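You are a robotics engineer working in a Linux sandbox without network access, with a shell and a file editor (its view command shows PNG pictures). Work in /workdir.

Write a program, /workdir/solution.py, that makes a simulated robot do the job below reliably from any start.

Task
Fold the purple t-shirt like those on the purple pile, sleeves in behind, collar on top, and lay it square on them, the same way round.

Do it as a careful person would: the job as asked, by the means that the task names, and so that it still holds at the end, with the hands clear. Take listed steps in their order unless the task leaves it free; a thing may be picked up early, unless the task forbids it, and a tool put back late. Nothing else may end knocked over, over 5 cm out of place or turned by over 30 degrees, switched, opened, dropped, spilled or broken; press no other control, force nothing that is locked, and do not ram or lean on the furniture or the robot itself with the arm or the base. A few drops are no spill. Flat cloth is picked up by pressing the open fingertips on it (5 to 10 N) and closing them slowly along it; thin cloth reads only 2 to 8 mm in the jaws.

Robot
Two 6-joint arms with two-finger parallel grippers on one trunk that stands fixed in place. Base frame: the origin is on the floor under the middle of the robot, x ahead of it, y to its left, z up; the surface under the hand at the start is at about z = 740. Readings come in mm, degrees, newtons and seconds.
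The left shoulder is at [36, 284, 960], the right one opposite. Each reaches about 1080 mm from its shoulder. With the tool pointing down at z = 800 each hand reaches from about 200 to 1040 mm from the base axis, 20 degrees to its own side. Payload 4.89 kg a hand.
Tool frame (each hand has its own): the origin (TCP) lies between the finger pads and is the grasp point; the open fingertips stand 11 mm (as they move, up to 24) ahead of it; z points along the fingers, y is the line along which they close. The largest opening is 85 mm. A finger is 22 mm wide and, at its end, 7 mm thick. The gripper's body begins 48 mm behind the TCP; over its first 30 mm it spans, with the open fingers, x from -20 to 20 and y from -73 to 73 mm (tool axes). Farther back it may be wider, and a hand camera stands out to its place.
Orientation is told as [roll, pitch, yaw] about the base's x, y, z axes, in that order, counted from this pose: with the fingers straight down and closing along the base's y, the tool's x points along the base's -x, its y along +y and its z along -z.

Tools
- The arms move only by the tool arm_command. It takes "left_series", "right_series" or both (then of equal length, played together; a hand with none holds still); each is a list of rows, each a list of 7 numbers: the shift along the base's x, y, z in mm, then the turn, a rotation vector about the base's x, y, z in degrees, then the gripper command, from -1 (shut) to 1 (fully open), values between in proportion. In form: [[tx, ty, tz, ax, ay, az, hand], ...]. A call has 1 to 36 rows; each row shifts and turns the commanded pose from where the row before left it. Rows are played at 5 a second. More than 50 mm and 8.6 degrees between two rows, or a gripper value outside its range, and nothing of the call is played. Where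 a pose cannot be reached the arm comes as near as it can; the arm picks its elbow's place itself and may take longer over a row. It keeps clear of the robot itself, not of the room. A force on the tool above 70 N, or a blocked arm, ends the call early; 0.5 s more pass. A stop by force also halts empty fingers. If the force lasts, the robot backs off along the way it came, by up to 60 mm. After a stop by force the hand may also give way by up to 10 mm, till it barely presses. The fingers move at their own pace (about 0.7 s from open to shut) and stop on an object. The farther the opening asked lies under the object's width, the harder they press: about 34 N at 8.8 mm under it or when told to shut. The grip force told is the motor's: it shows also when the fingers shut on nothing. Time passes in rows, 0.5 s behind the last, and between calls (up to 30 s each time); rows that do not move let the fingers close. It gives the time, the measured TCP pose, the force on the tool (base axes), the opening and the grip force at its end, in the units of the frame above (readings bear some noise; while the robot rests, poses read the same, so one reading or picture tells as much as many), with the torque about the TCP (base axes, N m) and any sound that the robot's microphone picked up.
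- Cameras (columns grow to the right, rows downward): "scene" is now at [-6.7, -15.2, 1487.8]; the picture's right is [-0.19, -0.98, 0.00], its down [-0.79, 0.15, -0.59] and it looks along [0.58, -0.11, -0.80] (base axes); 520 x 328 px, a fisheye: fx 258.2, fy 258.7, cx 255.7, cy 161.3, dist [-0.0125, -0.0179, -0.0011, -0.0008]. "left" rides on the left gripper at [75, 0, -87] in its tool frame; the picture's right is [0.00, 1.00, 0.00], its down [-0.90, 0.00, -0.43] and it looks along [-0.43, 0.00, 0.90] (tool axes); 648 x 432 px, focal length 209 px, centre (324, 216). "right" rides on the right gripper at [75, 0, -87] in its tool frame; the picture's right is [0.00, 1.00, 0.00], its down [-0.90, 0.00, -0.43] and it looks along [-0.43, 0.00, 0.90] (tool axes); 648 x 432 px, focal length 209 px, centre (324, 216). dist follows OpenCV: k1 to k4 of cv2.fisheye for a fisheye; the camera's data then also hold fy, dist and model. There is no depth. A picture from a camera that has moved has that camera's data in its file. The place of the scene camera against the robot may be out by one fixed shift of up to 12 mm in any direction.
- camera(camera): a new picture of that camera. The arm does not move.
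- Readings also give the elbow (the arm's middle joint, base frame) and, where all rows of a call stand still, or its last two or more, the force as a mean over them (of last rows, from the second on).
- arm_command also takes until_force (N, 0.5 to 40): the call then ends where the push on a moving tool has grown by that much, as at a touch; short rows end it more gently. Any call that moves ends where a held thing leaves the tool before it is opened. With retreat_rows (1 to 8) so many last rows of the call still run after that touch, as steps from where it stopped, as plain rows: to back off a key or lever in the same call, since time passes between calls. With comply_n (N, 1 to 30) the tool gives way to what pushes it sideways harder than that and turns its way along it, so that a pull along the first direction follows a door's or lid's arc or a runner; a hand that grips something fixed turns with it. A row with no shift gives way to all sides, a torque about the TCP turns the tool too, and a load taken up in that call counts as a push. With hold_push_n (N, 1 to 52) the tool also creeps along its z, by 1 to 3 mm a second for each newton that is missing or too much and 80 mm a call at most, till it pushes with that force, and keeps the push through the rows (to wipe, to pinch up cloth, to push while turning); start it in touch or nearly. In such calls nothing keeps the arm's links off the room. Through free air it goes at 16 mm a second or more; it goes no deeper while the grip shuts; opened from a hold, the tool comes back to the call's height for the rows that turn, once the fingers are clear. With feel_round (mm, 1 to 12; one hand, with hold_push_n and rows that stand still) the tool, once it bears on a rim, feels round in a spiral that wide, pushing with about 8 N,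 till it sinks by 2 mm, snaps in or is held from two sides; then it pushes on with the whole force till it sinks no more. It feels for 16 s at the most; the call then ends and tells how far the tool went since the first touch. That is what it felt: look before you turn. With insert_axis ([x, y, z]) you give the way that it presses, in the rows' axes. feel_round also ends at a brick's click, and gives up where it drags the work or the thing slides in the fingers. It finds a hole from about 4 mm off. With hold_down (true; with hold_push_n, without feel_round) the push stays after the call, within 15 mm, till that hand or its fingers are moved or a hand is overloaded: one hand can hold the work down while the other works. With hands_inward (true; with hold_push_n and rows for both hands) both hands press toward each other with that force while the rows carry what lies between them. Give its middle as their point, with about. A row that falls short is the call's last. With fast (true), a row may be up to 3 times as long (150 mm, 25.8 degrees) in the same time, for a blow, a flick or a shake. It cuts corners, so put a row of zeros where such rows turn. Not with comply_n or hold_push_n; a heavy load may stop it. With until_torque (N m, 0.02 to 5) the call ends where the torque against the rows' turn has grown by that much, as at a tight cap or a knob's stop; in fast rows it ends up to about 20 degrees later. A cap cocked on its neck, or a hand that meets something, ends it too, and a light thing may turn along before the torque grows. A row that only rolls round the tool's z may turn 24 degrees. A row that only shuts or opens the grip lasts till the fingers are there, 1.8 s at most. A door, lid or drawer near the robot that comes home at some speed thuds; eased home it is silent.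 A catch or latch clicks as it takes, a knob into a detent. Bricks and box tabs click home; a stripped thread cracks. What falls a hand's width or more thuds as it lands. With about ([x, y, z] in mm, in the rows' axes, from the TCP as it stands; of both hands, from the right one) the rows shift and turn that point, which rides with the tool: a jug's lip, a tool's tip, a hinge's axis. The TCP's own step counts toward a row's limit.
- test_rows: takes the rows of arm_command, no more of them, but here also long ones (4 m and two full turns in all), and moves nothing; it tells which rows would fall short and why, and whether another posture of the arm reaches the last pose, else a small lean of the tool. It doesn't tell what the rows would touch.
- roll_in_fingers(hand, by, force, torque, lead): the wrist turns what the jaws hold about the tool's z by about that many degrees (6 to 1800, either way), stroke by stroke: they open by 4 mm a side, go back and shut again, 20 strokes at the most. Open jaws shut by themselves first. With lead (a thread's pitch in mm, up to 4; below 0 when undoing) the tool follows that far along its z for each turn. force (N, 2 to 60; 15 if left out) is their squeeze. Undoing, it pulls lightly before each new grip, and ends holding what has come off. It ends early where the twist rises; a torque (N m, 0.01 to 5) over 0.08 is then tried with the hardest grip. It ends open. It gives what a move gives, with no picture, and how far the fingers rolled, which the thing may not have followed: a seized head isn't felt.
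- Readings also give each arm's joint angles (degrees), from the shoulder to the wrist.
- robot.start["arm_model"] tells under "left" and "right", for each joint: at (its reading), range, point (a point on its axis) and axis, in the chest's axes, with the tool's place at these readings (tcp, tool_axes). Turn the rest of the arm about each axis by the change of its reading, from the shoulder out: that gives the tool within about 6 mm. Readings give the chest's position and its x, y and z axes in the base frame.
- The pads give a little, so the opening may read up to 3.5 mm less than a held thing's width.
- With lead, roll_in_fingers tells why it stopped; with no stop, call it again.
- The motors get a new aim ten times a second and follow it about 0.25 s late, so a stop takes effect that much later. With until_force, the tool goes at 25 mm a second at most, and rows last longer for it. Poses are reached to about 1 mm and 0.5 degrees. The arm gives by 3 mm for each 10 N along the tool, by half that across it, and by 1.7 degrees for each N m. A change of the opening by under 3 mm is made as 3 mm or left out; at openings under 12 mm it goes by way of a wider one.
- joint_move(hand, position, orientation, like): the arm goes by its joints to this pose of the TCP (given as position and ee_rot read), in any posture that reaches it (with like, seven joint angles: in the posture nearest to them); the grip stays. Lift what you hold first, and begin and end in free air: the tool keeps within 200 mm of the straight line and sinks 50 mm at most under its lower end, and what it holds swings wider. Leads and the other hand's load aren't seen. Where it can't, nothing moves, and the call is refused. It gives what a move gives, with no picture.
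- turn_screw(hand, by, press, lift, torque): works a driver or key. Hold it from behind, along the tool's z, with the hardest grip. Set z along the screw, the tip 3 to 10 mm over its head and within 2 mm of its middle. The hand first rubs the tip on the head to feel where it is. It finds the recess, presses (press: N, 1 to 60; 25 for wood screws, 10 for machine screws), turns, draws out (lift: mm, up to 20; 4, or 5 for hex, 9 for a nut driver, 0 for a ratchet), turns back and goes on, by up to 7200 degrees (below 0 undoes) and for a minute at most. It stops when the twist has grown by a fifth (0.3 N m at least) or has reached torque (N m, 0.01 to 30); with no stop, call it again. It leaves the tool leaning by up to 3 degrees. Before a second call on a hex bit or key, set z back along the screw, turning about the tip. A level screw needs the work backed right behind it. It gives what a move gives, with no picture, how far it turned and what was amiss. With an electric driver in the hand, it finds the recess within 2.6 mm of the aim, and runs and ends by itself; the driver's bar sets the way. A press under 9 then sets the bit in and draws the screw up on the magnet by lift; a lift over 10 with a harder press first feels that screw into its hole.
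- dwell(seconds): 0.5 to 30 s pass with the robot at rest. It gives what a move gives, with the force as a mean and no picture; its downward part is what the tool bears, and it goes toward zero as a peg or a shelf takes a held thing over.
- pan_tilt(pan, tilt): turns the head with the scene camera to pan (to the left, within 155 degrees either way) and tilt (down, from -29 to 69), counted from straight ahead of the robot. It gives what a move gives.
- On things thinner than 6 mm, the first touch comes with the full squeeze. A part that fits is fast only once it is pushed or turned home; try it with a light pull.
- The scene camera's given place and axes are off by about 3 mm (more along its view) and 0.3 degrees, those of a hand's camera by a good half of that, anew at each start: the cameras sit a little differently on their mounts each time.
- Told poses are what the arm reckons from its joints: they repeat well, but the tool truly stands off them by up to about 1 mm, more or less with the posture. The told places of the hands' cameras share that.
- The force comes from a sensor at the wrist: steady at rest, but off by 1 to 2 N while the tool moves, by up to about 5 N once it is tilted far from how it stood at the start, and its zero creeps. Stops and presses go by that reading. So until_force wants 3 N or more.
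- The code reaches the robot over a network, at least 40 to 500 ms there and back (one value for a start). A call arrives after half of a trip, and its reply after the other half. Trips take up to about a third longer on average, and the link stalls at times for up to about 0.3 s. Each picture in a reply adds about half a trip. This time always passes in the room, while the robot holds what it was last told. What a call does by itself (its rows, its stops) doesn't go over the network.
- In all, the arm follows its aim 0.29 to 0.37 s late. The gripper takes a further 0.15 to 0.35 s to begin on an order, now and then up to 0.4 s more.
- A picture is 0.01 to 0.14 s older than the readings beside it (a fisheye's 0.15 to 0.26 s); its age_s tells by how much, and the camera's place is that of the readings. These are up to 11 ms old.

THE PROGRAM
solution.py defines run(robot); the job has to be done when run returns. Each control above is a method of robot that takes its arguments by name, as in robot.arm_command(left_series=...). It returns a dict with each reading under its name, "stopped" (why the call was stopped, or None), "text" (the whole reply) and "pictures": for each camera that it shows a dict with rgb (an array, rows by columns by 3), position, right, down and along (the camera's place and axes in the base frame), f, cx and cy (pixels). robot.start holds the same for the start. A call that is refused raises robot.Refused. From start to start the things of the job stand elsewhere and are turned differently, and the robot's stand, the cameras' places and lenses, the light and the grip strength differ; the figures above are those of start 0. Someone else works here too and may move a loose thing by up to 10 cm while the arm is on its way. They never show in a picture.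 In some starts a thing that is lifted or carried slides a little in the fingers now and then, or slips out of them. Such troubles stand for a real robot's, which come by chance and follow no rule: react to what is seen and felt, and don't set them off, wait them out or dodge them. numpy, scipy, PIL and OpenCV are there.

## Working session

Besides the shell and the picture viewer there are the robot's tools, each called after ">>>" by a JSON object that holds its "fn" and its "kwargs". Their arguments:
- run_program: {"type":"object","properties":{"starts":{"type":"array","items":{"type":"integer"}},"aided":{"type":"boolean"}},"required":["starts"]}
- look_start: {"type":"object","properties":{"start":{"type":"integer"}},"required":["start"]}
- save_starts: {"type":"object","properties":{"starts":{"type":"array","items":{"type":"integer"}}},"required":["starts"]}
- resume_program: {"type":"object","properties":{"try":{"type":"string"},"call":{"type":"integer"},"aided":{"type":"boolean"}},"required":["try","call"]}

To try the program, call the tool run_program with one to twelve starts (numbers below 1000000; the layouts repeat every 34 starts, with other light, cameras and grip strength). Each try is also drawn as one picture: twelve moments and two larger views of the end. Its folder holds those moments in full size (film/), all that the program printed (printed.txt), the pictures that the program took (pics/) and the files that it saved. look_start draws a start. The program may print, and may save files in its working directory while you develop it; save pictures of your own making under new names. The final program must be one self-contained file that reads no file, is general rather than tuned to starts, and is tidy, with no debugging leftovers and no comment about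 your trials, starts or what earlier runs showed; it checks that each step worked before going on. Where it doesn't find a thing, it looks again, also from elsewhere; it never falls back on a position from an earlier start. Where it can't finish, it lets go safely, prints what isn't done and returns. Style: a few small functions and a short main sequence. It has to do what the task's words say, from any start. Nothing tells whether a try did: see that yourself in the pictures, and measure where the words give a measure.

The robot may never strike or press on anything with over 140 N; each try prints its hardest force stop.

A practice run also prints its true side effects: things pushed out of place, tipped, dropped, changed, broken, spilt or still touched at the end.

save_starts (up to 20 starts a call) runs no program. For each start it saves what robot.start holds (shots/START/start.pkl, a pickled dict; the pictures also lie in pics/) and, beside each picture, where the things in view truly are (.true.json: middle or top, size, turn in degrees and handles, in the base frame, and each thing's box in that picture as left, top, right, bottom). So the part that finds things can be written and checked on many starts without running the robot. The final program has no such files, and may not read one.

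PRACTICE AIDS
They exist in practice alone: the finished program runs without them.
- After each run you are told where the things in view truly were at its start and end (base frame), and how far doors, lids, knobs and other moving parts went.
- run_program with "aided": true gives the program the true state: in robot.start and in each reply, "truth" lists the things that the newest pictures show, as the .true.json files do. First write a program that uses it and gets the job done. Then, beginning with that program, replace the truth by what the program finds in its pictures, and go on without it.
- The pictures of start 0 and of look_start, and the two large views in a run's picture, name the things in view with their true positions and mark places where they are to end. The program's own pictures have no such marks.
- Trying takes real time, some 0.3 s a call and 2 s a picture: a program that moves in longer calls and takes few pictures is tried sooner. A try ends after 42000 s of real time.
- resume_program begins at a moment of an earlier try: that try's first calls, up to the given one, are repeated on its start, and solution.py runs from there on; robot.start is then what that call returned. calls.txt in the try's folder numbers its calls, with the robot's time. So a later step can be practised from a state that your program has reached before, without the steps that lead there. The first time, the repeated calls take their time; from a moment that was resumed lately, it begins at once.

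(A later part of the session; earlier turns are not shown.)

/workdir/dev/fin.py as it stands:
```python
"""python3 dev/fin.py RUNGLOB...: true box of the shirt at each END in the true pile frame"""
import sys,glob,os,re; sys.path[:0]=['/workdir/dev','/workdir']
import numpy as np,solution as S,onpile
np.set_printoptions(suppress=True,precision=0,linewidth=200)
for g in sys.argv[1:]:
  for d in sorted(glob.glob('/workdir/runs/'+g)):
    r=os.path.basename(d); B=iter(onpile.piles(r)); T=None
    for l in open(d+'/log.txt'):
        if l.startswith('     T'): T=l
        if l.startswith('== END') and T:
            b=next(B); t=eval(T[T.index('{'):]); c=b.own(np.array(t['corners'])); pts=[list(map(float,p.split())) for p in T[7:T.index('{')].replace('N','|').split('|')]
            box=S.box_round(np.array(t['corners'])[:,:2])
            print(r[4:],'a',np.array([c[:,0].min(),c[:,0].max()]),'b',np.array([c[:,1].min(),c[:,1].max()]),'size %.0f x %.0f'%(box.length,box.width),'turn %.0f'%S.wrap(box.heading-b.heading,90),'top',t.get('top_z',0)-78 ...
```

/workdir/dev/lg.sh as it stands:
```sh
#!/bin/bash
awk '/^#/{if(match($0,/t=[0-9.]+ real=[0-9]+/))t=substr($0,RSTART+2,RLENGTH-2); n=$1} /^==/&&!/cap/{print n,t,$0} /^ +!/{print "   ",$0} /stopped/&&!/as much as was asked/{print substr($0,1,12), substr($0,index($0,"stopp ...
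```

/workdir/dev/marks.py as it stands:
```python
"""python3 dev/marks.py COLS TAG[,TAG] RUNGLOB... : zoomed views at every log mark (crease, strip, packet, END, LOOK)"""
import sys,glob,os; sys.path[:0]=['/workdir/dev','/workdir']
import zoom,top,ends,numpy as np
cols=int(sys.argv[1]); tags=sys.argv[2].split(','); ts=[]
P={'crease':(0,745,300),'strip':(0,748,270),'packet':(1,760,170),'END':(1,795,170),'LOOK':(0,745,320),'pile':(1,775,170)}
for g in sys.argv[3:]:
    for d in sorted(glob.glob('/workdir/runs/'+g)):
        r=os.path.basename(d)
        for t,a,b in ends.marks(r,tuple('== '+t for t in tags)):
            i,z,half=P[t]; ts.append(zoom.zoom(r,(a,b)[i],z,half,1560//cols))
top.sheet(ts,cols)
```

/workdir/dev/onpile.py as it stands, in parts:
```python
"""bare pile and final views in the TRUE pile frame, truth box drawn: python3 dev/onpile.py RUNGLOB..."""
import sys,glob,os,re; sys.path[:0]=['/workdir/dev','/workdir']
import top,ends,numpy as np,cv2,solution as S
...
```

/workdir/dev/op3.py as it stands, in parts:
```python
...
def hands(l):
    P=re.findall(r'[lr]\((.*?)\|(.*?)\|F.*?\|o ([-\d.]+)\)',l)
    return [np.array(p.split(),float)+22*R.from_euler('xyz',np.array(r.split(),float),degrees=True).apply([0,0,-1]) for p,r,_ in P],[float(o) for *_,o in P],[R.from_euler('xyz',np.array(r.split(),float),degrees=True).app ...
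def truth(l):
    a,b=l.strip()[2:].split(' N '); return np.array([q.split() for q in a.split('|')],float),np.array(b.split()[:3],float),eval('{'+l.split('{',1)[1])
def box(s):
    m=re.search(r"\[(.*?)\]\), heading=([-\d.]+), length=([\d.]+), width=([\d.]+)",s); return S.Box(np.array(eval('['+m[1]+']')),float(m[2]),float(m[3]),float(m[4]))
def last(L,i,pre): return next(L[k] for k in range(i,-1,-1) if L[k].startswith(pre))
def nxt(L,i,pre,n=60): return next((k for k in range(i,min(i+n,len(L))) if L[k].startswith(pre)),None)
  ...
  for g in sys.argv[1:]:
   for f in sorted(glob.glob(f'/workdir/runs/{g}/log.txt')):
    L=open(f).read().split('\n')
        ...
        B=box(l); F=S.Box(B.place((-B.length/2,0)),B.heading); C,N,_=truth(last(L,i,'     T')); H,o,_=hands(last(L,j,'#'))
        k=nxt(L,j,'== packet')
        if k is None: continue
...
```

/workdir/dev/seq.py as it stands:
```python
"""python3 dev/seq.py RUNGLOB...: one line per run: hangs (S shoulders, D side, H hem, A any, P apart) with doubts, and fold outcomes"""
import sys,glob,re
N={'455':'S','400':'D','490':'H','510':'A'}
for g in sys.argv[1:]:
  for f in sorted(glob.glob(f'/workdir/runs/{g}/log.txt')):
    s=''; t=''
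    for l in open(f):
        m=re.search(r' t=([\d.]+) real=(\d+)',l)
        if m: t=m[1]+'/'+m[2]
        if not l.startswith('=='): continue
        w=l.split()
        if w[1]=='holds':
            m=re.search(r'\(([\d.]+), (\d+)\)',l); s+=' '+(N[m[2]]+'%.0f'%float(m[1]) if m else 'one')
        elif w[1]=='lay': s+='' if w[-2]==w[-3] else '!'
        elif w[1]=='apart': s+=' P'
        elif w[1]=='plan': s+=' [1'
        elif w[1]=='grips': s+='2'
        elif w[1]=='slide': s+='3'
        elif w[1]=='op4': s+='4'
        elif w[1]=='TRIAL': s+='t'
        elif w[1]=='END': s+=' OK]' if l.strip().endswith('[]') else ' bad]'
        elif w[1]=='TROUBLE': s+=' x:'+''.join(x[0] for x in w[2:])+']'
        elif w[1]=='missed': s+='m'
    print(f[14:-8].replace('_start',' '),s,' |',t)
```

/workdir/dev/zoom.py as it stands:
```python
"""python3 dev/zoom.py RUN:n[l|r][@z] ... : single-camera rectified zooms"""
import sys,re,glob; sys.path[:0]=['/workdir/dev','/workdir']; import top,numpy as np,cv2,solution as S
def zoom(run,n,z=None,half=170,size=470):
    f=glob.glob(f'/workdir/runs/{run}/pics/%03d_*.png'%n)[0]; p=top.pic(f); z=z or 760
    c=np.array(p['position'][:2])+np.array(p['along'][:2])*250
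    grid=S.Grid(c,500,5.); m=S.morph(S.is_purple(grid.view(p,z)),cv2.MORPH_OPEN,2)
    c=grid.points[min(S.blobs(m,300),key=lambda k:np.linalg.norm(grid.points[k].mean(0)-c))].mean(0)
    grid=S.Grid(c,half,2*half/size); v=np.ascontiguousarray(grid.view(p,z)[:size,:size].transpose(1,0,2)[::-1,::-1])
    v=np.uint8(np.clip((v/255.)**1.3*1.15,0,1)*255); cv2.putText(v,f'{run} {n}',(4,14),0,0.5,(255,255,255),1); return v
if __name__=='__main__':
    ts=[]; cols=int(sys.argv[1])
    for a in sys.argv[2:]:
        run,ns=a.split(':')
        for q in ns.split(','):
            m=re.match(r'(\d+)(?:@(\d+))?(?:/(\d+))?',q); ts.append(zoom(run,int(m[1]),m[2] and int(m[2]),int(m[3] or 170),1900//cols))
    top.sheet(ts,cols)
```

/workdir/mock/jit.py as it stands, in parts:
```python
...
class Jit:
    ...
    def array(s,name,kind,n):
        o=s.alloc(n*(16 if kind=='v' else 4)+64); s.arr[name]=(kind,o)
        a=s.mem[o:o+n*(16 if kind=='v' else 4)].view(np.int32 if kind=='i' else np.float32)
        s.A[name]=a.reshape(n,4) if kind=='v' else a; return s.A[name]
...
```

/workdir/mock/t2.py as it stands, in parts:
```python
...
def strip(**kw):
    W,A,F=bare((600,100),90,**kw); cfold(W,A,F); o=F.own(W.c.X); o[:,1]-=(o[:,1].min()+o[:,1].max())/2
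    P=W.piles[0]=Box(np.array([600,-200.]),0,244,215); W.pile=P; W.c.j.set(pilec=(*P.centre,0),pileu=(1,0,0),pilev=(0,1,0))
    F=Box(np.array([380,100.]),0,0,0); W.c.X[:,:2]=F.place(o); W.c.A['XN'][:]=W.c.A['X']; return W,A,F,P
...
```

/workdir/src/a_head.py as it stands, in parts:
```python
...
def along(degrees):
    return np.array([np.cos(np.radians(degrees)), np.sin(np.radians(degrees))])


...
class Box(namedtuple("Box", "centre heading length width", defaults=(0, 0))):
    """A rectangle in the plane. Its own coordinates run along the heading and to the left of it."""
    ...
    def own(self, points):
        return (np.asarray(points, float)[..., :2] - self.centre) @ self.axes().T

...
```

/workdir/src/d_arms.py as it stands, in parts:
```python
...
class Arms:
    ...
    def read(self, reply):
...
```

>>> {"fn": "run_program", "kwargs": {"starts": [250,251,252,253,254,255,256,257,258,259,260,261], "aided": true}}

```text
start 250: the program ran to its end; ended at 424 s after 169 calls; force stops 0; side effects: none; picture: runs/023_start250/film.png
truly, at the start (base frame, mm): purple t-shirt middle [616.0, 68.0, 766.0], its own corners (two of the hem, then the upper outer ends) [[544.0, 138.0, 742.0], [625.0, -7.0, 742.0], [648.0, 8.0, 756.0], [615.0, 147.0, 741.0]], the middle of its top edge [702.0, -23.0, 748.0], 20% lying open; folded purple t-shirt middle [721.0, -194.0, 771.0], turned -86.0 degrees; folded purple t-shirt middle [733.0, -187.0, 750.0], turned -88.0 degrees
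truly, at the end (base frame, mm): purple t-shirt middle [808.0, 167.0, 749.0], its own corners (two of the hem, then the upper outer ends) [[976.0, 344.0, 744.0], [790.0, 431.0, 744.0], [595.0, 125.0, 754.0], [827.0, 87.0, 741.0]], the middle of its top edge [758.0, 1.0, 753.0], 66% lying open
Not done: the shirt could not be folded

start 251: the program ran to its end; ended at 606 s after 230 calls; force stops 0; side effects: none; picture: runs/023_start251/film.png
truly, at the start (base frame, mm): purple t-shirt middle [751.0, 63.0, 766.0], its own corners (two of the hem, then the upper outer ends) [[686.0, 139.0, 742.0], [753.0, -13.0, 742.0], [777.0, 0.0, 756.0], [757.0, 141.0, 741.0]], the middle of its top edge [828.0, -36.0, 748.0], 20% lying open; folded purple t-shirt middle [461.0, -62.0, 771.0], turned -134.0 degrees; folded purple t-shirt middle [470.0, -65.0, 750.0], turned -137.0 degrees
truly, at the end (base frame, mm): purple t-shirt middle [461.0, -42.0, 796.0], its own corners (two of the hem, then the upper outer ends) [[551.0, -87.0, 790.0], [442.0, -147.0, 790.0], [470.0, -72.0, 786.0], [455.0, -58.0, 806.0]], the middle of its top edge [525.0, -131.0, 789.0], 27% lying open

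start 252: the program ran to its end; ended at 475 s after 162 calls; force stops 0; side effects: none; picture: runs/023_start252/film.png
truly, at the start (base frame, mm): purple t-shirt middle [708.0, -169.0, 766.0], its own corners (two of the hem, then the upper outer ends) [[640.0, -95.0, 742.0], [712.0, -245.0, 742.0], [736.0, -231.0, 756.0], [711.0, -91.0, 741.0]], the middle of its top edge [788.0, -265.0, 748.0], 20% lying open; folded purple t-shirt middle [784.0, -458.0, 771.0], turned -95.0 degrees; folded purple t-shirt middle [793.0, -459.0, 750.0], turned -97.0 degrees
truly, at the end (base frame, mm): purple t-shirt middle [776.0, -441.0, 795.0], its own corners (two of the hem, then the upper outer ends) [[869.0, -433.0, 783.0], [830.0, -537.0, 789.0], [815.0, -432.0, 791.0], [785.0, -502.0, 800.0]], the middle of its top edge [858.0, -448.0, 784.0], 26% lying open

start 253: the program ran to its end; ended at 461 s after 175 calls; force stops 0; side effects: none; picture: runs/023_start253/film.png
truly, at the start (base frame, mm): purple t-shirt middle [626.0, 40.0, 766.0], its own corners (two of the hem, then the upper outer ends) [[530.0, 70.0, 742.0], [668.0, -23.0, 742.0], [681.0, 1.0, 756.0], [590.0, 109.0, 741.0]], the middle of its top edge [743.0, -3.0, 748.0], 20% lying open; folded purple t-shirt middle [505.0, -250.0, 771.0], turned -86.0 degrees; folded purple t-shirt middle [516.0, -243.0, 750.0], turned -89.0 degrees
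truly, at the end (base frame, mm): purple t-shirt middle [751.0, 138.0, 748.0], its own corners (two of the hem, then the upper outer ends) [[623.0, 317.0, 752.0], [479.0, 221.0, 748.0], [719.0, 62.0, 741.0], [814.0, 132.0, 741.0]], the middle of its top edge [912.0, -13.0, 743.0], 65% lying open
Not done: the shirt could not be folded

start 254: the program ran to its end; ended at 550 s after 207 calls; force stops 0; side effects: none; picture: runs/023_start254/film.png
truly, at the start (base frame, mm): purple t-shirt middle [602.0, 262.0, 766.0], its own corners (two of the hem, then the upper outer ends) [[535.0, 337.0, 742.0], [604.0, 186.0, 742.0], [629.0, 199.0, 756.0], [607.0, 340.0, 741.0]], the middle of its top edge [680.0, 164.0, 748.0], 20% lying open; folded purple t-shirt middle [632.0, -67.0, 771.0], turned -94.0 degrees; folded purple t-shirt middle [642.0, -67.0, 750.0], turned -96.0 degrees
truly, at the end (base frame, mm): purple t-shirt middle [621.0, -71.0, 797.0], its own corners (two of the hem, then the upper outer ends) [[710.0, -41.0, 783.0], [682.0, -152.0, 793.0], [663.0, -64.0, 787.0], [628.0, -114.0, 802.0]], the middle of its top edge [710.0, -77.0, 783.0], 25% lying open
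Not done: the shirt lies on the pile, but it is bunched up

start 255: the program ran to its end; ended at 388 s after 148 calls; force stops 0; side effects: none; picture: runs/023_start255/film.png
truly, at the start (base frame, mm): purple t-shirt middle [453.0, -41.0, 766.0], its own corners (two of the hem, then the upper outer ends) [[391.0, 38.0, 742.0], [452.0, -117.0, 742.0], [477.0, -105.0, 756.0], [463.0, 36.0, 741.0]], the middle of its top edge [526.0, -143.0, 748.0], 20% lying open; folded purple t-shirt middle [546.0, -356.0, 771.0], turned -86.0 degrees; folded purple t-shirt middle [557.0, -348.0, 750.0], turned -88.0 degrees
truly, at the end (base frame, mm): purple t-shirt middle [544.0, -356.0, 794.0], its own corners (two of the hem, then the upper outer ends) [[624.0, -313.0, 789.0], [636.0, -440.0, 788.0], [560.0, -333.0, 787.0], [577.0, -412.0, 793.0]], the middle of its top edge [648.0, -351.0, 783.0], 27% lying open; folded purple t-shirt middle [546.0, -356.0, 771.0], turned -86.0 degrees

start 256: the program ran to its end; ended at 469 s after 160 calls; force stops 0; side effects: none; picture: runs/023_start256/film.png
truly, at the start (base frame, mm): purple t-shirt middle [588.0, 13.0, 766.0], its own corners (two of the hem, then the upper outer ends) [[498.0, 58.0, 742.0], [619.0, -56.0, 742.0], [637.0, -34.0, 756.0], [563.0, 87.0, 741.0]], the middle of its top edge [697.0, -47.0, 748.0], 20% lying open; folded purple t-shirt middle [593.0, -311.0, 771.0], turned -89.0 degrees; folded purple t-shirt middle [602.0, -306.0, 750.0], turned -91.0 degrees
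truly, at the end (base frame, mm): purple t-shirt middle [597.0, -311.0, 794.0], its own corners (two of the hem, then the upper outer ends) [[705.0, -275.0, 784.0], [693.0, -390.0, 792.0], [609.0, -293.0, 790.0], [623.0, -364.0, 796.0]], the middle of its top edge [706.0, -311.0, 783.0], 27% lying open

start 257: the program ran to its end; ended at 509 s after 186 calls; force stops 0; side effects: none; picture: runs/023_start257/film.png
truly, at the start (base frame, mm): purple t-shirt middle [514.0, 270.0, 766.0], its own corners (two of the hem, then the upper outer ends) [[435.0, 333.0, 742.0], [530.0, 196.0, 742.0], [552.0, 213.0, 756.0], [506.0, 348.0, 741.0]], the middle of its top edge [608.0, 188.0, 748.0], 20% lying open; folded purple t-shirt middle [469.0, -7.0, 771.0], turned -96.0 degrees; folded purple t-shirt middle [478.0, -10.0, 750.0], turned -99.0 degrees
truly, at the end (base frame, mm): purple t-shirt middle [628.0, 394.0, 745.0], its own corners (two of the hem, then the upper outer ends) [[435.0, 601.0, 751.0], [362.0, 306.0, 756.0], [684.0, 166.0, 741.0], [770.0, 531.0, 746.0]], the middle of its top edge [837.0, 347.0, 742.0], 90% lying open
Not done: the shirt could not be folded

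start 258: the program ran to its end; ended at 443 s after 170 calls; force stops 0; side effects: none; picture: runs/023_start258/film.png
truly, at the start (base frame, mm): purple t-shirt middle [612.0, 61.0, 766.0], its own corners (two of the hem, then the upper outer ends) [[515.0, 90.0, 742.0], [654.0, -2.0, 742.0], [668.0, 22.0, 756.0], [575.0, 130.0, 741.0]], the middle of its top edge [729.0, 19.0, 748.0], 20% lying open; folded purple t-shirt middle [711.0, -196.0, 771.0], turned -88.0 degrees; folded purple t-shirt middle [720.0, -191.0, 750.0], turned -91.0 degrees
truly, at the end (base frame, mm): purple t-shirt middle [546.0, 213.0, 745.0], its own corners (two of the hem, then the upper outer ends) [[651.0, 447.0, 742.0], [428.0, 465.0, 747.0], [571.0, 109.0, 754.0], [756.0, 97.0, 742.0]], the middle of its top edge [499.0, -10.0, 742.0], 75% lying open
Not done: the shirt could not be folded

start 259: the program ran to its end; ended at 509 s after 189 calls; force stops 0; side effects: none; picture: runs/023_start259/film.png
truly, at the start (base frame, mm): purple t-shirt middle [534.0, -12.0, 766.0], its own corners (two of the hem, then the upper outer ends) [[444.0, 33.0, 742.0], [565.0, -81.0, 742.0], [582.0, -60.0, 756.0], [510.0, 62.0, 741.0]], the middle of its top edge [643.0, -73.0, 748.0], 20% lying open; folded purple t-shirt middle [591.0, -251.0, 771.0], turned -81.0 degrees; folded purple t-shirt middle [603.0, -240.0, 750.0], turned -84.0 degrees
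truly, at the end (base frame, mm): purple t-shirt middle [589.0, -250.0, 795.0], its own corners (two of the hem, then the upper outer ends) [[675.0, -215.0, 783.0], [686.0, -328.0, 788.0], [607.0, -242.0, 787.0], [609.0, -276.0, 792.0]], the middle of its top edge [693.0, -256.0, 783.0], 28% lying open

start 260: the program ran to its end; ended at 590 s after 203 calls; force stops 0; side effects: none; picture: runs/023_start260/film.png
truly, at the start (base frame, mm): purple t-shirt middle [463.0, -63.0, 766.0], its own corners (two of the hem, then the upper outer ends) [[382.0, -4.0, 742.0], [482.0, -137.0, 742.0], [502.0, -119.0, 756.0], [451.0, 14.0, 741.0]], the middle of its top edge [560.0, -142.0, 748.0], 20% lying open; folded purple t-shirt middle [449.0, -335.0, 771.0], turned -94.0 degrees; folded purple t-shirt middle [458.0, -336.0, 750.0], turned -97.0 degrees
truly, at the end (base frame, mm): purple t-shirt middle [444.0, -332.0, 793.0], its own corners (two of the hem, then the upper outer ends) [[541.0, -311.0, 783.0], [538.0, -433.0, 789.0], [464.0, -325.0, 787.0], [455.0, -384.0, 791.0]], the middle of its top edge [562.0, -338.0, 784.0], 29% lying open; folded purple t-shirt middle [449.0, -335.0, 771.0], turned -94.0 degrees; folded purple t-shirt middle [458.0, -336.0, 750.0], turned -97.0 degrees

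start 261: the program ran to its end; ended at 631 s after 216 calls; force stops 0; side effects: none; picture: runs/023_start261/film.png
truly, at the start (base frame, mm): purple t-shirt middle [702.0, 56.0, 766.0], its own corners (two of the hem, then the upper outer ends) [[650.0, 142.0, 742.0], [690.0, -19.0, 742.0], [717.0, -11.0, 756.0], [721.0, 131.0, 741.0]], the middle of its top edge [760.0, -55.0, 748.0], 20% lying open; folded purple t-shirt middle [527.0, -161.0, 771.0], turned -142.0 degrees; folded purple t-shirt middle [531.0, -170.0, 750.0], turned -145.0 degrees
truly, at the end (base frame, mm): purple t-shirt middle [710.0, 152.0, 754.0], its own corners (two of the hem, then the upper outer ends) [[749.0, 252.0, 746.0], [812.0, 197.0, 752.0], [705.0, 184.0, 757.0], [768.0, 165.0, 751.0]], the middle of its top edge [731.0, 190.0, 784.0], 24% lying open
Not done: the shirt could not be folded
```

```bash
cd /workdir; sed -i "s/elif w\[1\]=='op4': s+='4'/elif w[1]=='op4': s+='4'\n        elif w[1]=='TRIAL': s+='t'/" dev/seq.py; python3 dev/seq.py '023_*' | cut -c1-300; python3 dev/fin.py '023_*'
```

```text
023 250  A8 H6 D4 [123t4t44 OK] P D5 [1 x:tfsinfs] A10  | 423.9/6307
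023 251  A8 H6 S6 H4 S3 H4 S3 H3 S4 H3 S4 [1 x:tosdnlf] D3 D4 [1234 OK]  | 606.0/7204
023 252  A8 H6 A11 S3 [123t4t44 OK]  | 475.2/6097
023 253  A8 H5 A10 [123tmt4 x:thwsotwttc] P H4 [123 x:tsinfs] P P P  | 460.6/6740
023 254  A8 H4 A12 D7 [123t4t4 x:tsinfs] P P H8 D7 D4 [1234 OK]  | 550.0/7689
023 255  A8 H6 S6 H3 S3 H4 [123t4t44 OK]  | 387.9/5491
023 256  A8 H7 [123t4t4 x:tsinfs] P H4 [1234 OK]  | 468.7/6989
023 257  A8 H5 S4 H2 S2 H1 S2 H3 S2 H2 S3 H2 S2 H3 S2 H2  | 508.5/6607
023 258  A8 H3 [123t4t44 OK] P D4 D3 [1 x:tosdnlf] D3  | 443.3/6306
023 259  A8 A11 D3 [123t4t44 OK] P D4 [1234 OK]  | 509.1/7408
023 260  A8 H6 [1 x:otulothwc] D5 [1 x:tosdnlf] S5 H4 S5 [1 x:tosdnlf] A9 D4 S3 [123t44 OK]  | 589.5/7310
023 261  A11 H8 S6 S5 H4 [1 x:apmtc] S3 [123t4 x:tsinfs] A8 A10 H6 [123 x:tsinfs]  | 631.0/7431
start250 a [-123.  107.] b [-94. 110.] size 221 x 204 turn -4 top 40.0 hem/tips/neck [76. 14.  5.] [ 80. -72.   9.] [-3. 13.  8.] [ 22. -45.  18.] [84.  2.  2.]
start251 a [-117.   99.] b [-91. 129.] size 219 x 212 turn -1 top 46.0 hem/tips/neck [82. 45.  9.] [ 45. -74.   9.] [13. -1.  5.] [-7. -1. 25.] [94. -5.  8.]
start252 a [-121.  114.] b [-97. 114.] size 214 x 213 turn -6 top 41.0 hem/tips/neck [87. 27.  2.] [ 67. -82.   8.] [34. 19. 10.] [ 16. -55.  19.] [79. 11.  4.]
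start254 a [-112.  101.] b [-120.   96.] size 216 x 213 turn 2 top 54.0 hem/tips/neck [76. 31.  2.] [ 56. -81.  12.] [31.  5.  6.] [ -1. -47.  21.] [79. -5.  2.]
start255 a [-110.  107.] b [-106.  117.] size 223 x 211 turn -2 top 32.0 hem/tips/neck [81. 37.  8.] [ 84. -90.   7.] [16. 22.  6.] [ 27. -58.  12.] [102.  -2.   2.]
start256 a [-106.  117.] b [-110.  105.] size 215 x 213 turn -2 top 36.0 hem/tips/neck [113.  34.   3.] [ 99. -81.  11.] [16. 18.  9.] [ 29. -54.  15.] [113.  -2.   2.]
start258 a [-111.  104.] b [-110.  114.] size 224 x 207 turn -2 top 38.0 hem/tips/neck [91. 26. 13.] [ 76. -89.   7.] [38.  9.  6.] [ 22. -43.  14.] [107.  -4.   2.]
start259 a [-125.  102.] b [-104.  113.] size 213 x 210 turn -4 top 39.0 hem/tips/neck [63. 22.  8.] [ 78. -65.  13.] [12. 17.  7.] [ -9. -30.  10.] [75. -1.  2.]
start259 a [-110.  114.] b [-112.  118.] size 225 x 208 turn -4 top 39.0 hem/tips/neck [89. 22.  2.] [ 82. -91.   7.] [17.  6.  6.] [ 14. -28.  11.] [100. -21.   2.]
start260 a [-109.  103.] b [-102.  118.] size 220 x 212 turn 0 top 38.0 hem/tips/neck [90. 30.  2.] [ 96. -92.   8.] [14. 11.  6.] [  9. -48.  10.] [113.   5.   3.]
```

```bash
cd /workdir && rm -f /tmp/m.png; python3 dev/marks.py 7 packet '023_*'; for n in $(seq 250 261); do echo $n; dev/lg.sh 023_start$n 170 | grep "TRIAL\|hem at\|packet\|op4\|faults\|apart\|END" | sed -E "s/\{'end4'.*'land4': -8,//; s/Box\(\(\[[^]]*\]\), [-0-9.]*, //; s/^#[0-9]+ [0-9.\/]+ //" | tr '\n' ';' | sed 's/faults: //g; s/length=//g; s/width=//g'; echo; done
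```

```text
250
moon [-53. 17.] turn -1 out 10 creases 0.01;packet 230.55, 211.97) [];TRIAL  'tilt4': -12};hem at 89.0 half 115;op4 reads [12.8, 8.4];moon [-48. 16.] turn -1 out 10 creases 0.01;packet 220.23, 219.61) [];TRIAL  'tilt4': 8, 'skew4': 25};hem at 86.0 half 110;op4 reads [12.1, 8.8];moon [-47. 15.] turn -2 out 7 creases 0.01;packet 227.92, 221.34) [];hem at 89.0 half 114;op4 reads [10.3, 9.2];moon [-45. 20.] turn -1 out 12 creases 0.05;END [];apart reads [5.5, 4.0] [28, 28];
251
moon [-45. 1.] turn -2 out 11 creases 0.03;packet 230.38, 210.98) [];hem at 92.0 half 115;op4 reads [11.8, 8.7];moon [-38. 1.] turn -1 out 2 creases 0.03;END [];
252
moon [-47. 17.] turn -11 out 15 creases 0.00;packet 226.24, 210.99) [];TRIAL  'tilt4': 0};hem at 77.0 half 113;op4 reads [13.3, 11.5];moon [-47. 18.] turn -7 out 7 creases 0.00;packet 224.60, 212.77) [];TRIAL  'tilt4': -12};hem at 82.0 half 112;op4 reads [14.8, 11.1];moon [-47. 18.] turn -7 out 11 creases 0.00;packet 225.33, 211.89) [];hem at 91.0 half 113;op4 reads [13.3, 7.8];moon [-39. 20.] turn -8 out 8 creases 0.15;END [];
253
moon [-44. -13.] turn -6 out 12 creases 0.02;packet 229.19, 202.53) [];TRIAL  'tilt4': -12};hem at 82.0 half 115;moon [-43. -12.] turn 0 out 11 creases 0.02;packet 227.45, 203.57) [];TRIAL  'tilt4': 8, 'skew4': 25};hem at 88.0 half 114;op4 reads [8.8, 11.2];moon [-42. -12.] turn 4 out 9 creases 0.00;packet 226.47, 212.78) [];hem at 90.0 half 113;apart reads [2.3, 3.1] [28, 28];moon [-29. 0.] turn 3 out 6 creases 0.08;packet 201.81, 205.48) [];apart reads [6.8, 3.9] [28, 28];apart reads [0.0, 0.0] [23, 28];apart reads [4.7, 2.3] [32, 37];
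254
moon [-56. 16.] turn 0 out 15 creases 0.04;packet 220.18, 216.29) [];TRIAL  'tilt4': 8, 'skew4': 25};hem at 94.0 half 110;op4 reads [11.2, 12.0];moon [-50. 17.] turn 6 out 18 creases 0.03;packet 210.22, 217.77) [];TRIAL  'tilt4': 0};hem at 105.0 half 105;op4 reads [16.3, 11.6];moon [-34. 21.] turn -4 out 25 creases 0.01;packet 199.95, 219.84) ['a part sticks out'];apart reads [2.5, 7.6] [28, 28];apart reads [2.9, 5.1] [28, 23];moon [-54. 3.] turn 2 out 11 creases 0.02;packet 236.20, 210.61) [];hem at 83.0 half 118;op4 reads [8.7, 10.4];moon [-44. -8.] turn 2 out 14 creases 0.05;END [];
255
moon [-43. 12.] turn 0 out 12 creases 0.17;packet 227.50, 206.95) [];TRIAL  'tilt4': 0};hem at 76.0 half 114;op4 reads [9.9, 12.2];moon [-35. 12.] turn 1 out 16 creases 0.10;packet 223.04, 209.87) [];TRIAL  'tilt4': -12};hem at 87.0 half 112;op4 reads [13.6, 12.9];moon [-38. 12.] turn -1 out 10 creases 0.05;packet 231.18, 211.67) [];hem at 82.0 half 116;op4 reads [10.5, 9.2];moon [-36. 15.] turn -2 out 14 creases 0.06;END [];
256
moon [-54. -4.] turn 10 out 16 creases 0.06;packet 222.39, 211.25) [];TRIAL  'tilt4': -12};hem at 96.0 half 111;op4 reads [6.4, 10.0];moon [-35. -0.] turn 10 out 17 creases 0.02;packet 210.23, 215.61) [];TRIAL  'tilt4': 8, 'skew4': 25};hem at 117.0 half 105;op4 reads [9.6, 11.6];moon [-35. -2.] turn 8 out 22 creases 0.04;packet 214.69, 218.15) ['a part sticks out'];apart reads [4.0, 4.0] [28, 28];moon [-52. 9.] turn 4 out 11 creases 0.00;packet 221.51, 203.23) [];hem at 96.0 half 111;op4 reads [9.6, 9.2];moon [-40. 4.] turn -3 out 8 creases 0.02;END [];
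257

258
moon [-53. 17.] turn -3 out 9 creases 0.05;packet 223.85, 222.29) [];TRIAL  'tilt4': 0};hem at 95.0 half 112;op4 reads [13.2, 11.1];moon [-49. 15.] turn -2 out 8 creases 0.06;packet 221.81, 223.03) [];TRIAL  'tilt4': -12};hem at 101.0 half 111;op4 reads [13.2, 12.8];moon [-50. 14.] turn 4 out 7 creases 0.06;packet 223.27, 221.81) [];hem at 109.0 half 112;op4 reads [10.5, 11.5];moon [-48. 15.] turn 2 out 12 creases 0.05;END [];apart reads [5.2, 4.0] [28, 28];
259
moon [-62. 8.] turn 8 out 5 creases 0.07;packet 226.76, 211.04) [];TRIAL  'tilt4': -12};hem at 95.0 half 113;op4 reads [10.3, 11.8];moon [-58. 11.] turn 12 out 8 creases 0.05;packet 224.24, 213.66) [];TRIAL  'tilt4': 8, 'skew4': 25};hem at 106.0 half 112;op4 reads [12.5, 9.5];moon [-58. 13.] turn 14 out 8 creases 0.00;packet 231.61, 220.80) [];hem at 108.0 half 116;op4 reads [9.1, 10.3];moon [-58. 10.] turn -1 out 11 creases 0.02;END [];apart reads [4.6, 2.7] [28, 28];moon [-54. 5.] turn 5 out 8 creases 0.04;packet 226.88, 219.11) [];hem at 97.0 half 113;op4 reads [13.3, 10.3];moon [-46. 5.] turn -7 out 9 creases 0.07;END [];
260
moon [-41. 18.] turn -5 out 11 creases 0.12;packet 226.68, 212.69) [];TRIAL  'tilt4': 8, 'skew4': 25};hem at 91.0 half 113;op4 reads [9.8, 10.1];moon [-45. 17.] turn 0 out 11 creases 0.02;packet 231.68, 220.33) [];hem at 93.0 half 116;op4 reads [10.5, 9.4];moon [-44. 16.] turn -1 out 9 creases 0.05;END [];
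261
moon [-24. -10.] turn 0 out 8 creases 0.09;packet 218.45, 223.20) [];TRIAL  'tilt4': 0};hem at 88.0 half 109;op4 reads [6.4, 8.3];moon [ 4. -10.] turn 2 out 27 creases 0.08;packet 185.97, 225.70) ['its collar is out of place', 'a part sticks out'];moon [-39. 7.] turn -1 out 4 creases 0.16;packet 204.61, 207.46) [];
```

View /tmp/m.png

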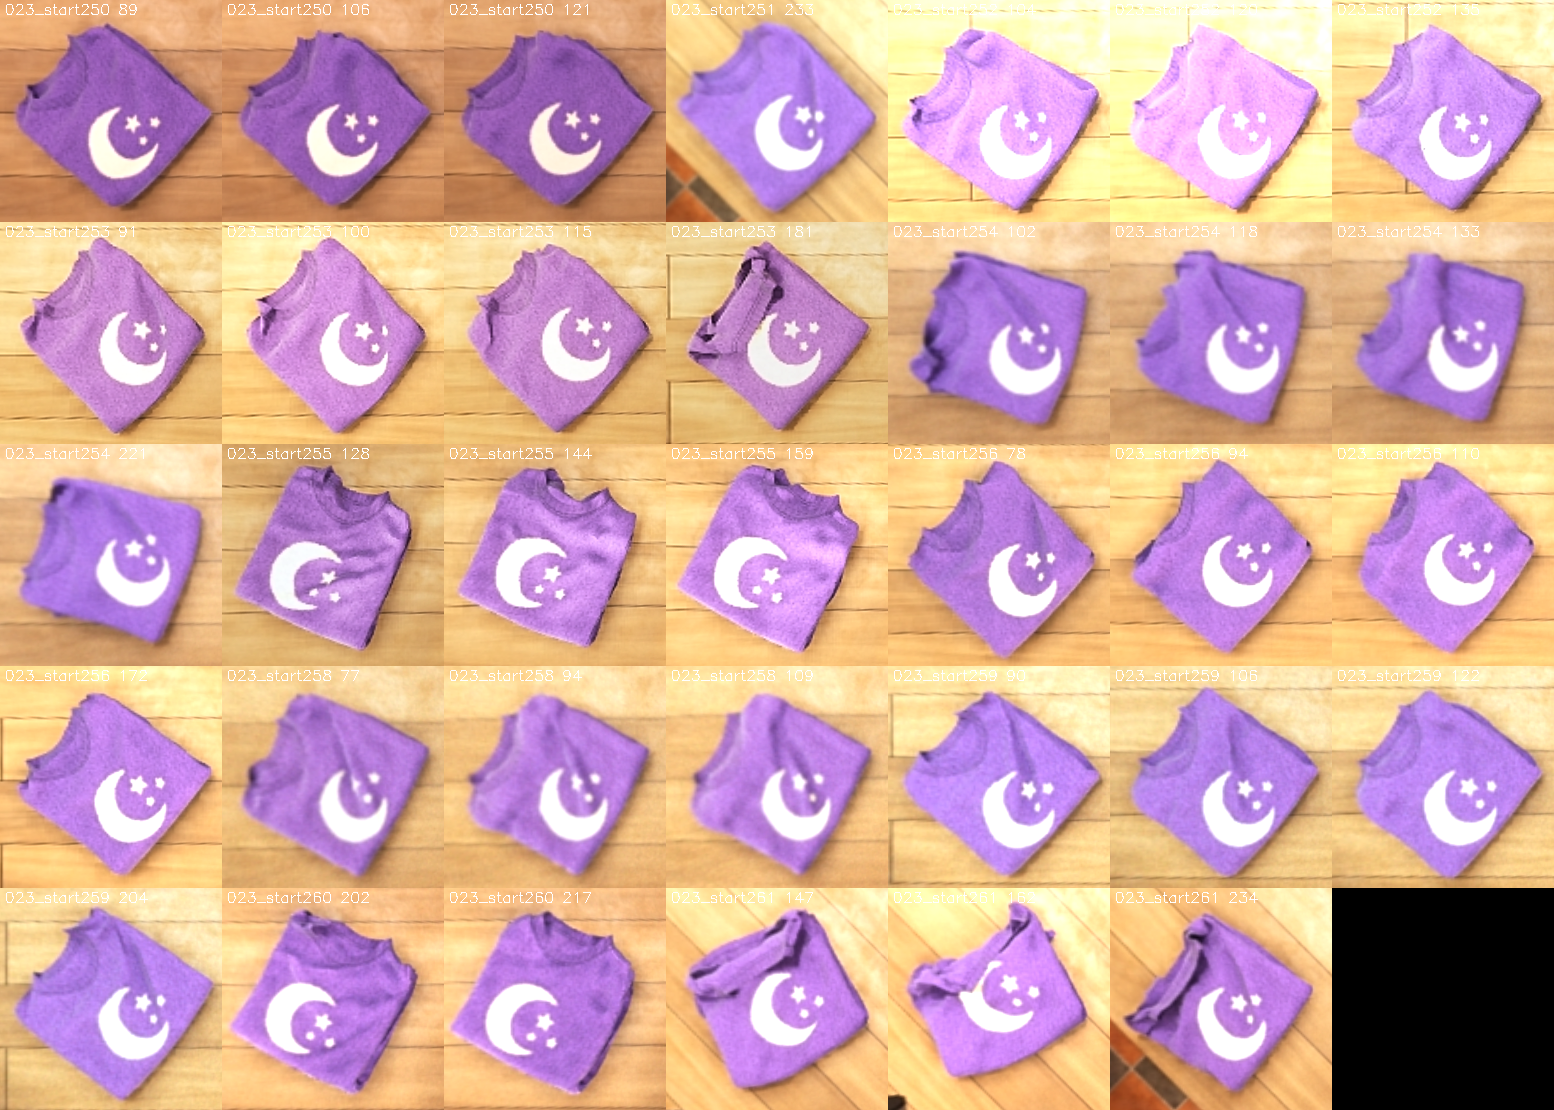

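```bash
cd /workdir && cat > dev/op4.py <<'E'
"""python3 dev/op4.py RUNGLOB...: nape-to-fold length before and after each op4, by variant"""
import sys,glob; sys.path[:0]=['/workdir/dev','/workdir']
from op3 import *
def state(l,h):
    C,N,t=truth(l); F=S.Box(np.zeros(2),h); c=np.sort(F.own(np.array(t['corners']))[:,0]); f=c[:2].mean()
    return F.own(N)[0]-f, c[2:].mean()-f, F.own(C[:2])[:,0]-f, t['top_z']
for g in sys.argv[1:]:
 for f in sorted(glob.glob(f'/workdir/runs/{g}/log.txt')):
    L=open(f).read().split('\n')
    for i,l in enumerate(L):
        if not l.startswith('== op4 reads'): continue
        k=min(x for x in (nxt(L,i,'== END',80),nxt(L,i,'== packet',80),len(L)-1) if x); j=next(x for x in range(i,0,-1) if L[x].startswith('== packet')); B=box(L[j])
        tr=[x for x in L[j:i] if x.startswith('== TRIAL')]; tag=tr[0].split("-8,")[1].strip(' }').replace("'",'') if tr else 'real'
        h=B.heading if tr else box(last(L,i,'== pile')).heading; e=eval(last(L,i,'== corners')[11:],{'array':np.array}); H,o,Z=hands(last(L,i,'#'))
        a=state(last(L,j,'     T'),B.heading); b=state(last(L,k,'     T'),h); m=next(x for x in range(i,k) if L[x].startswith('#') and hands(L[x])[1] and min(hands(L[x])[1])>20); Z2=hands(L[m])[2]
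        print(f[14:-8].replace('_start',' '),'%-20s'%tag,'inset %2.0f'%(B.length/2-np.mean([v[0] for v in e.values()])),'nape %3.0f > %3.0f (%+3.0f)'%(a[0],b[0],b[0]-a[0]),'corners %3.0f > %3.0f'%(a[1],b[1]),'hem %3.0f %3.0f > %3.0f %3.0f'%(*a[2],*b[2]),'top %2.0f > %2.0f'%(a[3]-740,b[3]-(740 if tr else 781)),'lean',[round(np.degrees(np.arcsin(z[:2]@S.along(h)))) for z in Z2])
E
python3 dev/op4.py '022_*' '023_*'; rm -f /tmp/m.png; python3 dev/onpile.py '023_*'
```

```text
022 241 real                 inset 16 nape 228 > 219 (-10) corners 214 > 206 hem 211 196 > 200 188 top 33 > 32 lean [13, -20]
022 242 real                 inset  4 nape 223 > 218 ( -5) corners 210 > 213 hem 215 216 > 211 193 top 47 > 37 lean [-20, -20]
022 242 real                 inset 14 nape 216 > 209 ( -7) corners 206 > 206 hem 219 212 > 190 202 top 49 > 37 lean [-20, -20]
022 243 real                 inset 21 nape 230 > 173 (-57) corners 216 > 197 hem 200 212 > 185 192 top 41 > 43 lean [-20, -20]
022 244 real                 inset  8 nape 225 > 209 (-15) corners 219 > 206 hem 207 212 > 193 190 top 36 > 37 lean [-6, -20]
022 245 real                 inset 18 nape 224 > 176 (-49) corners 205 > 208 hem 206 206 > 201 183 top 35 > 47 lean [0, -20]
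022 246 real                 inset  9 nape 223 > 229 ( +7) corners 211 > 215 hem 201 206 > 192 203 top 43 > 36 lean [-20, -20]
022 247 real                 inset 20 nape 227 > 176 (-52) corners 206 > 205 hem 206 212 > 179 182 top 44 > 43 lean [-20, -20]
022 248 real                 inset  4 nape 216 > 211 ( -5) corners 210 > 202 hem 218 214 > 209 202 top 50 > 39 lean [-20, -20]
022 249 real                 inset 14 nape 221 > 214 ( -7) corners 193 > 200 hem 205 200 > 156 189 top 46 > 46 lean [-20, -20]
023 250 tilt4: -12           inset 20 nape 226 > 215 (-11) corners 214 > 206 hem 201 201 > 181 174 top 43 > 41 lean [12, 12]
023 250 tilt4: 8, skew4: 25  inset 20 nape 215 > 222 ( +7) corners 206 > 222 hem 180 176 > 186 179 top 41 > 42 lean [-8, -8]
023 250 real                 inset 13 nape 222 > 198 (-24) corners 223 > 217 hem 187 176 > 190 196 top 42 > 40 lean [0, 0]
023 251 real                 inset 13 nape 226 > 210 (-16) corners 213 > 205 hem 202 199 > 196 165 top 46 > 46 lean [0, 0]
023 252 tilt4: 0             inset 20 nape 220 > 219 ( -1) corners 211 > 213 hem 212 190 > 191 185 top 44 > 41 lean [0, 0]
023 252 tilt4: -12           inset 20 nape 219 > 219 ( +0) corners 213 > 211 hem 190 187 > 195 181 top 41 > 39 lean [12, 12]
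023 252 real                 inset 13 nape 219 > 186 (-33) corners 211 > 212 hem 194 184 > 194 174 top 39 > 41 lean [18, 0]
023 253 tilt4: 8, skew4: 25  inset 20 nape 220 > 225 ( +5) corners 210 > 212 hem 206 186 > 205 186 top 41 > 38 lean [-8, -8]
023 254 tilt4: 8, skew4: 25  inset 20 nape 222 > 192 (-30) corners 203 > 204 hem 202 207 > 180 196 top 52 > 39 lean [-8, 0]
023 254 tilt4: 0             inset 20 nape 191 > 177 (-14) corners 204 > 201 hem 177 201 > 163 182 top 39 > 47 lean [0, 0]
023 254 real                 inset 13 nape 233 > 186 (-46) corners 217 > 202 hem 208 197 > 183 165 top 44 > 54 lean [0, 0]
023 255 tilt4: 0             inset 20 nape 218 > 199 (-19) corners 217 > 215 hem 192 198 > 178 199 top 35 > 35 lean [0, 0]
023 255 tilt4: -12           inset 20 nape 200 > 226 (+26) corners 215 > 217 hem 179 196 > 185 183 top 35 > 32 lean [13, 12]
023 255 real                 inset 13 nape 226 > 207 (-19) corners 218 > 210 hem 183 190 > 185 192 top 32 > 32 lean [0, 0]
023 256 tilt4: -12           inset 20 nape 220 > 196 (-23) corners 211 > 207 hem 209 190 > 192 185 top 42 > 41 lean [12, 12]
023 256 tilt4: 8, skew4: 25  inset 20 nape 197 > 209 (+12) corners 207 > 196 hem 196 183 > 183 175 top 41 > 42 lean [-8, -8]
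023 256 real                 inset  7 nape 214 > 215 ( +1) corners 200 > 215 hem 212 203 > 213 203 top 40 > 36 lean [0, 0]
023 258 tilt4: 0             inset 20 nape 220 > 215 ( -5) corners 209 > 197 hem 199 201 > 193 184 top 42 > 37 lean [0, 0]
023 258 tilt4: -12           inset 20 nape 215 > 216 ( +2) corners 197 > 200 hem 193 185 > 192 186 top 37 > 38 lean [12, 12]
023 258 real                 inset  7 nape 216 > 214 ( -3) corners 200 > 203 hem 192 186 > 197 185 top 38 > 38 lean [0, 0]
023 259 tilt4: -12           inset 20 nape 220 > 213 ( -7) corners 212 > 203 hem 187 205 > 176 200 top 40 > 37 lean [12, 12]
023 259 tilt4: 8, skew4: 25  inset 20 nape 213 > 225 (+12) corners 203 > 205 hem 177 199 > 182 198 top 37 > 38 lean [-8, -7]
023 259 real                 inset  8 nape 225 > 193 (-33) corners 205 > 213 hem 181 200 > 180 198 top 38 > 39 lean [0, 0]
023 259 real                 inset  9 nape 219 > 202 (-17) corners 215 > 207 hem 202 214 > 189 186 top 43 > 39 lean [0, 0]
023 260 tilt4: 8, skew4: 25  inset 20 nape 218 > 224 ( +7) corners 194 > 209 hem 209 199 > 205 200 top 53 > 34 lean [-8, -8]
023 260 real                 inset 13 nape 224 > 219 ( -6) corners 209 > 198 hem 205 200 > 195 206 top 34 > 38 lean [0, 0]
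023 261 tilt4: 0             inset 20 nape 139 > 132 ( -7) corners 205 > 185 hem 200 190 > 187 123 top 62 > 68 lean [0, 7]
```

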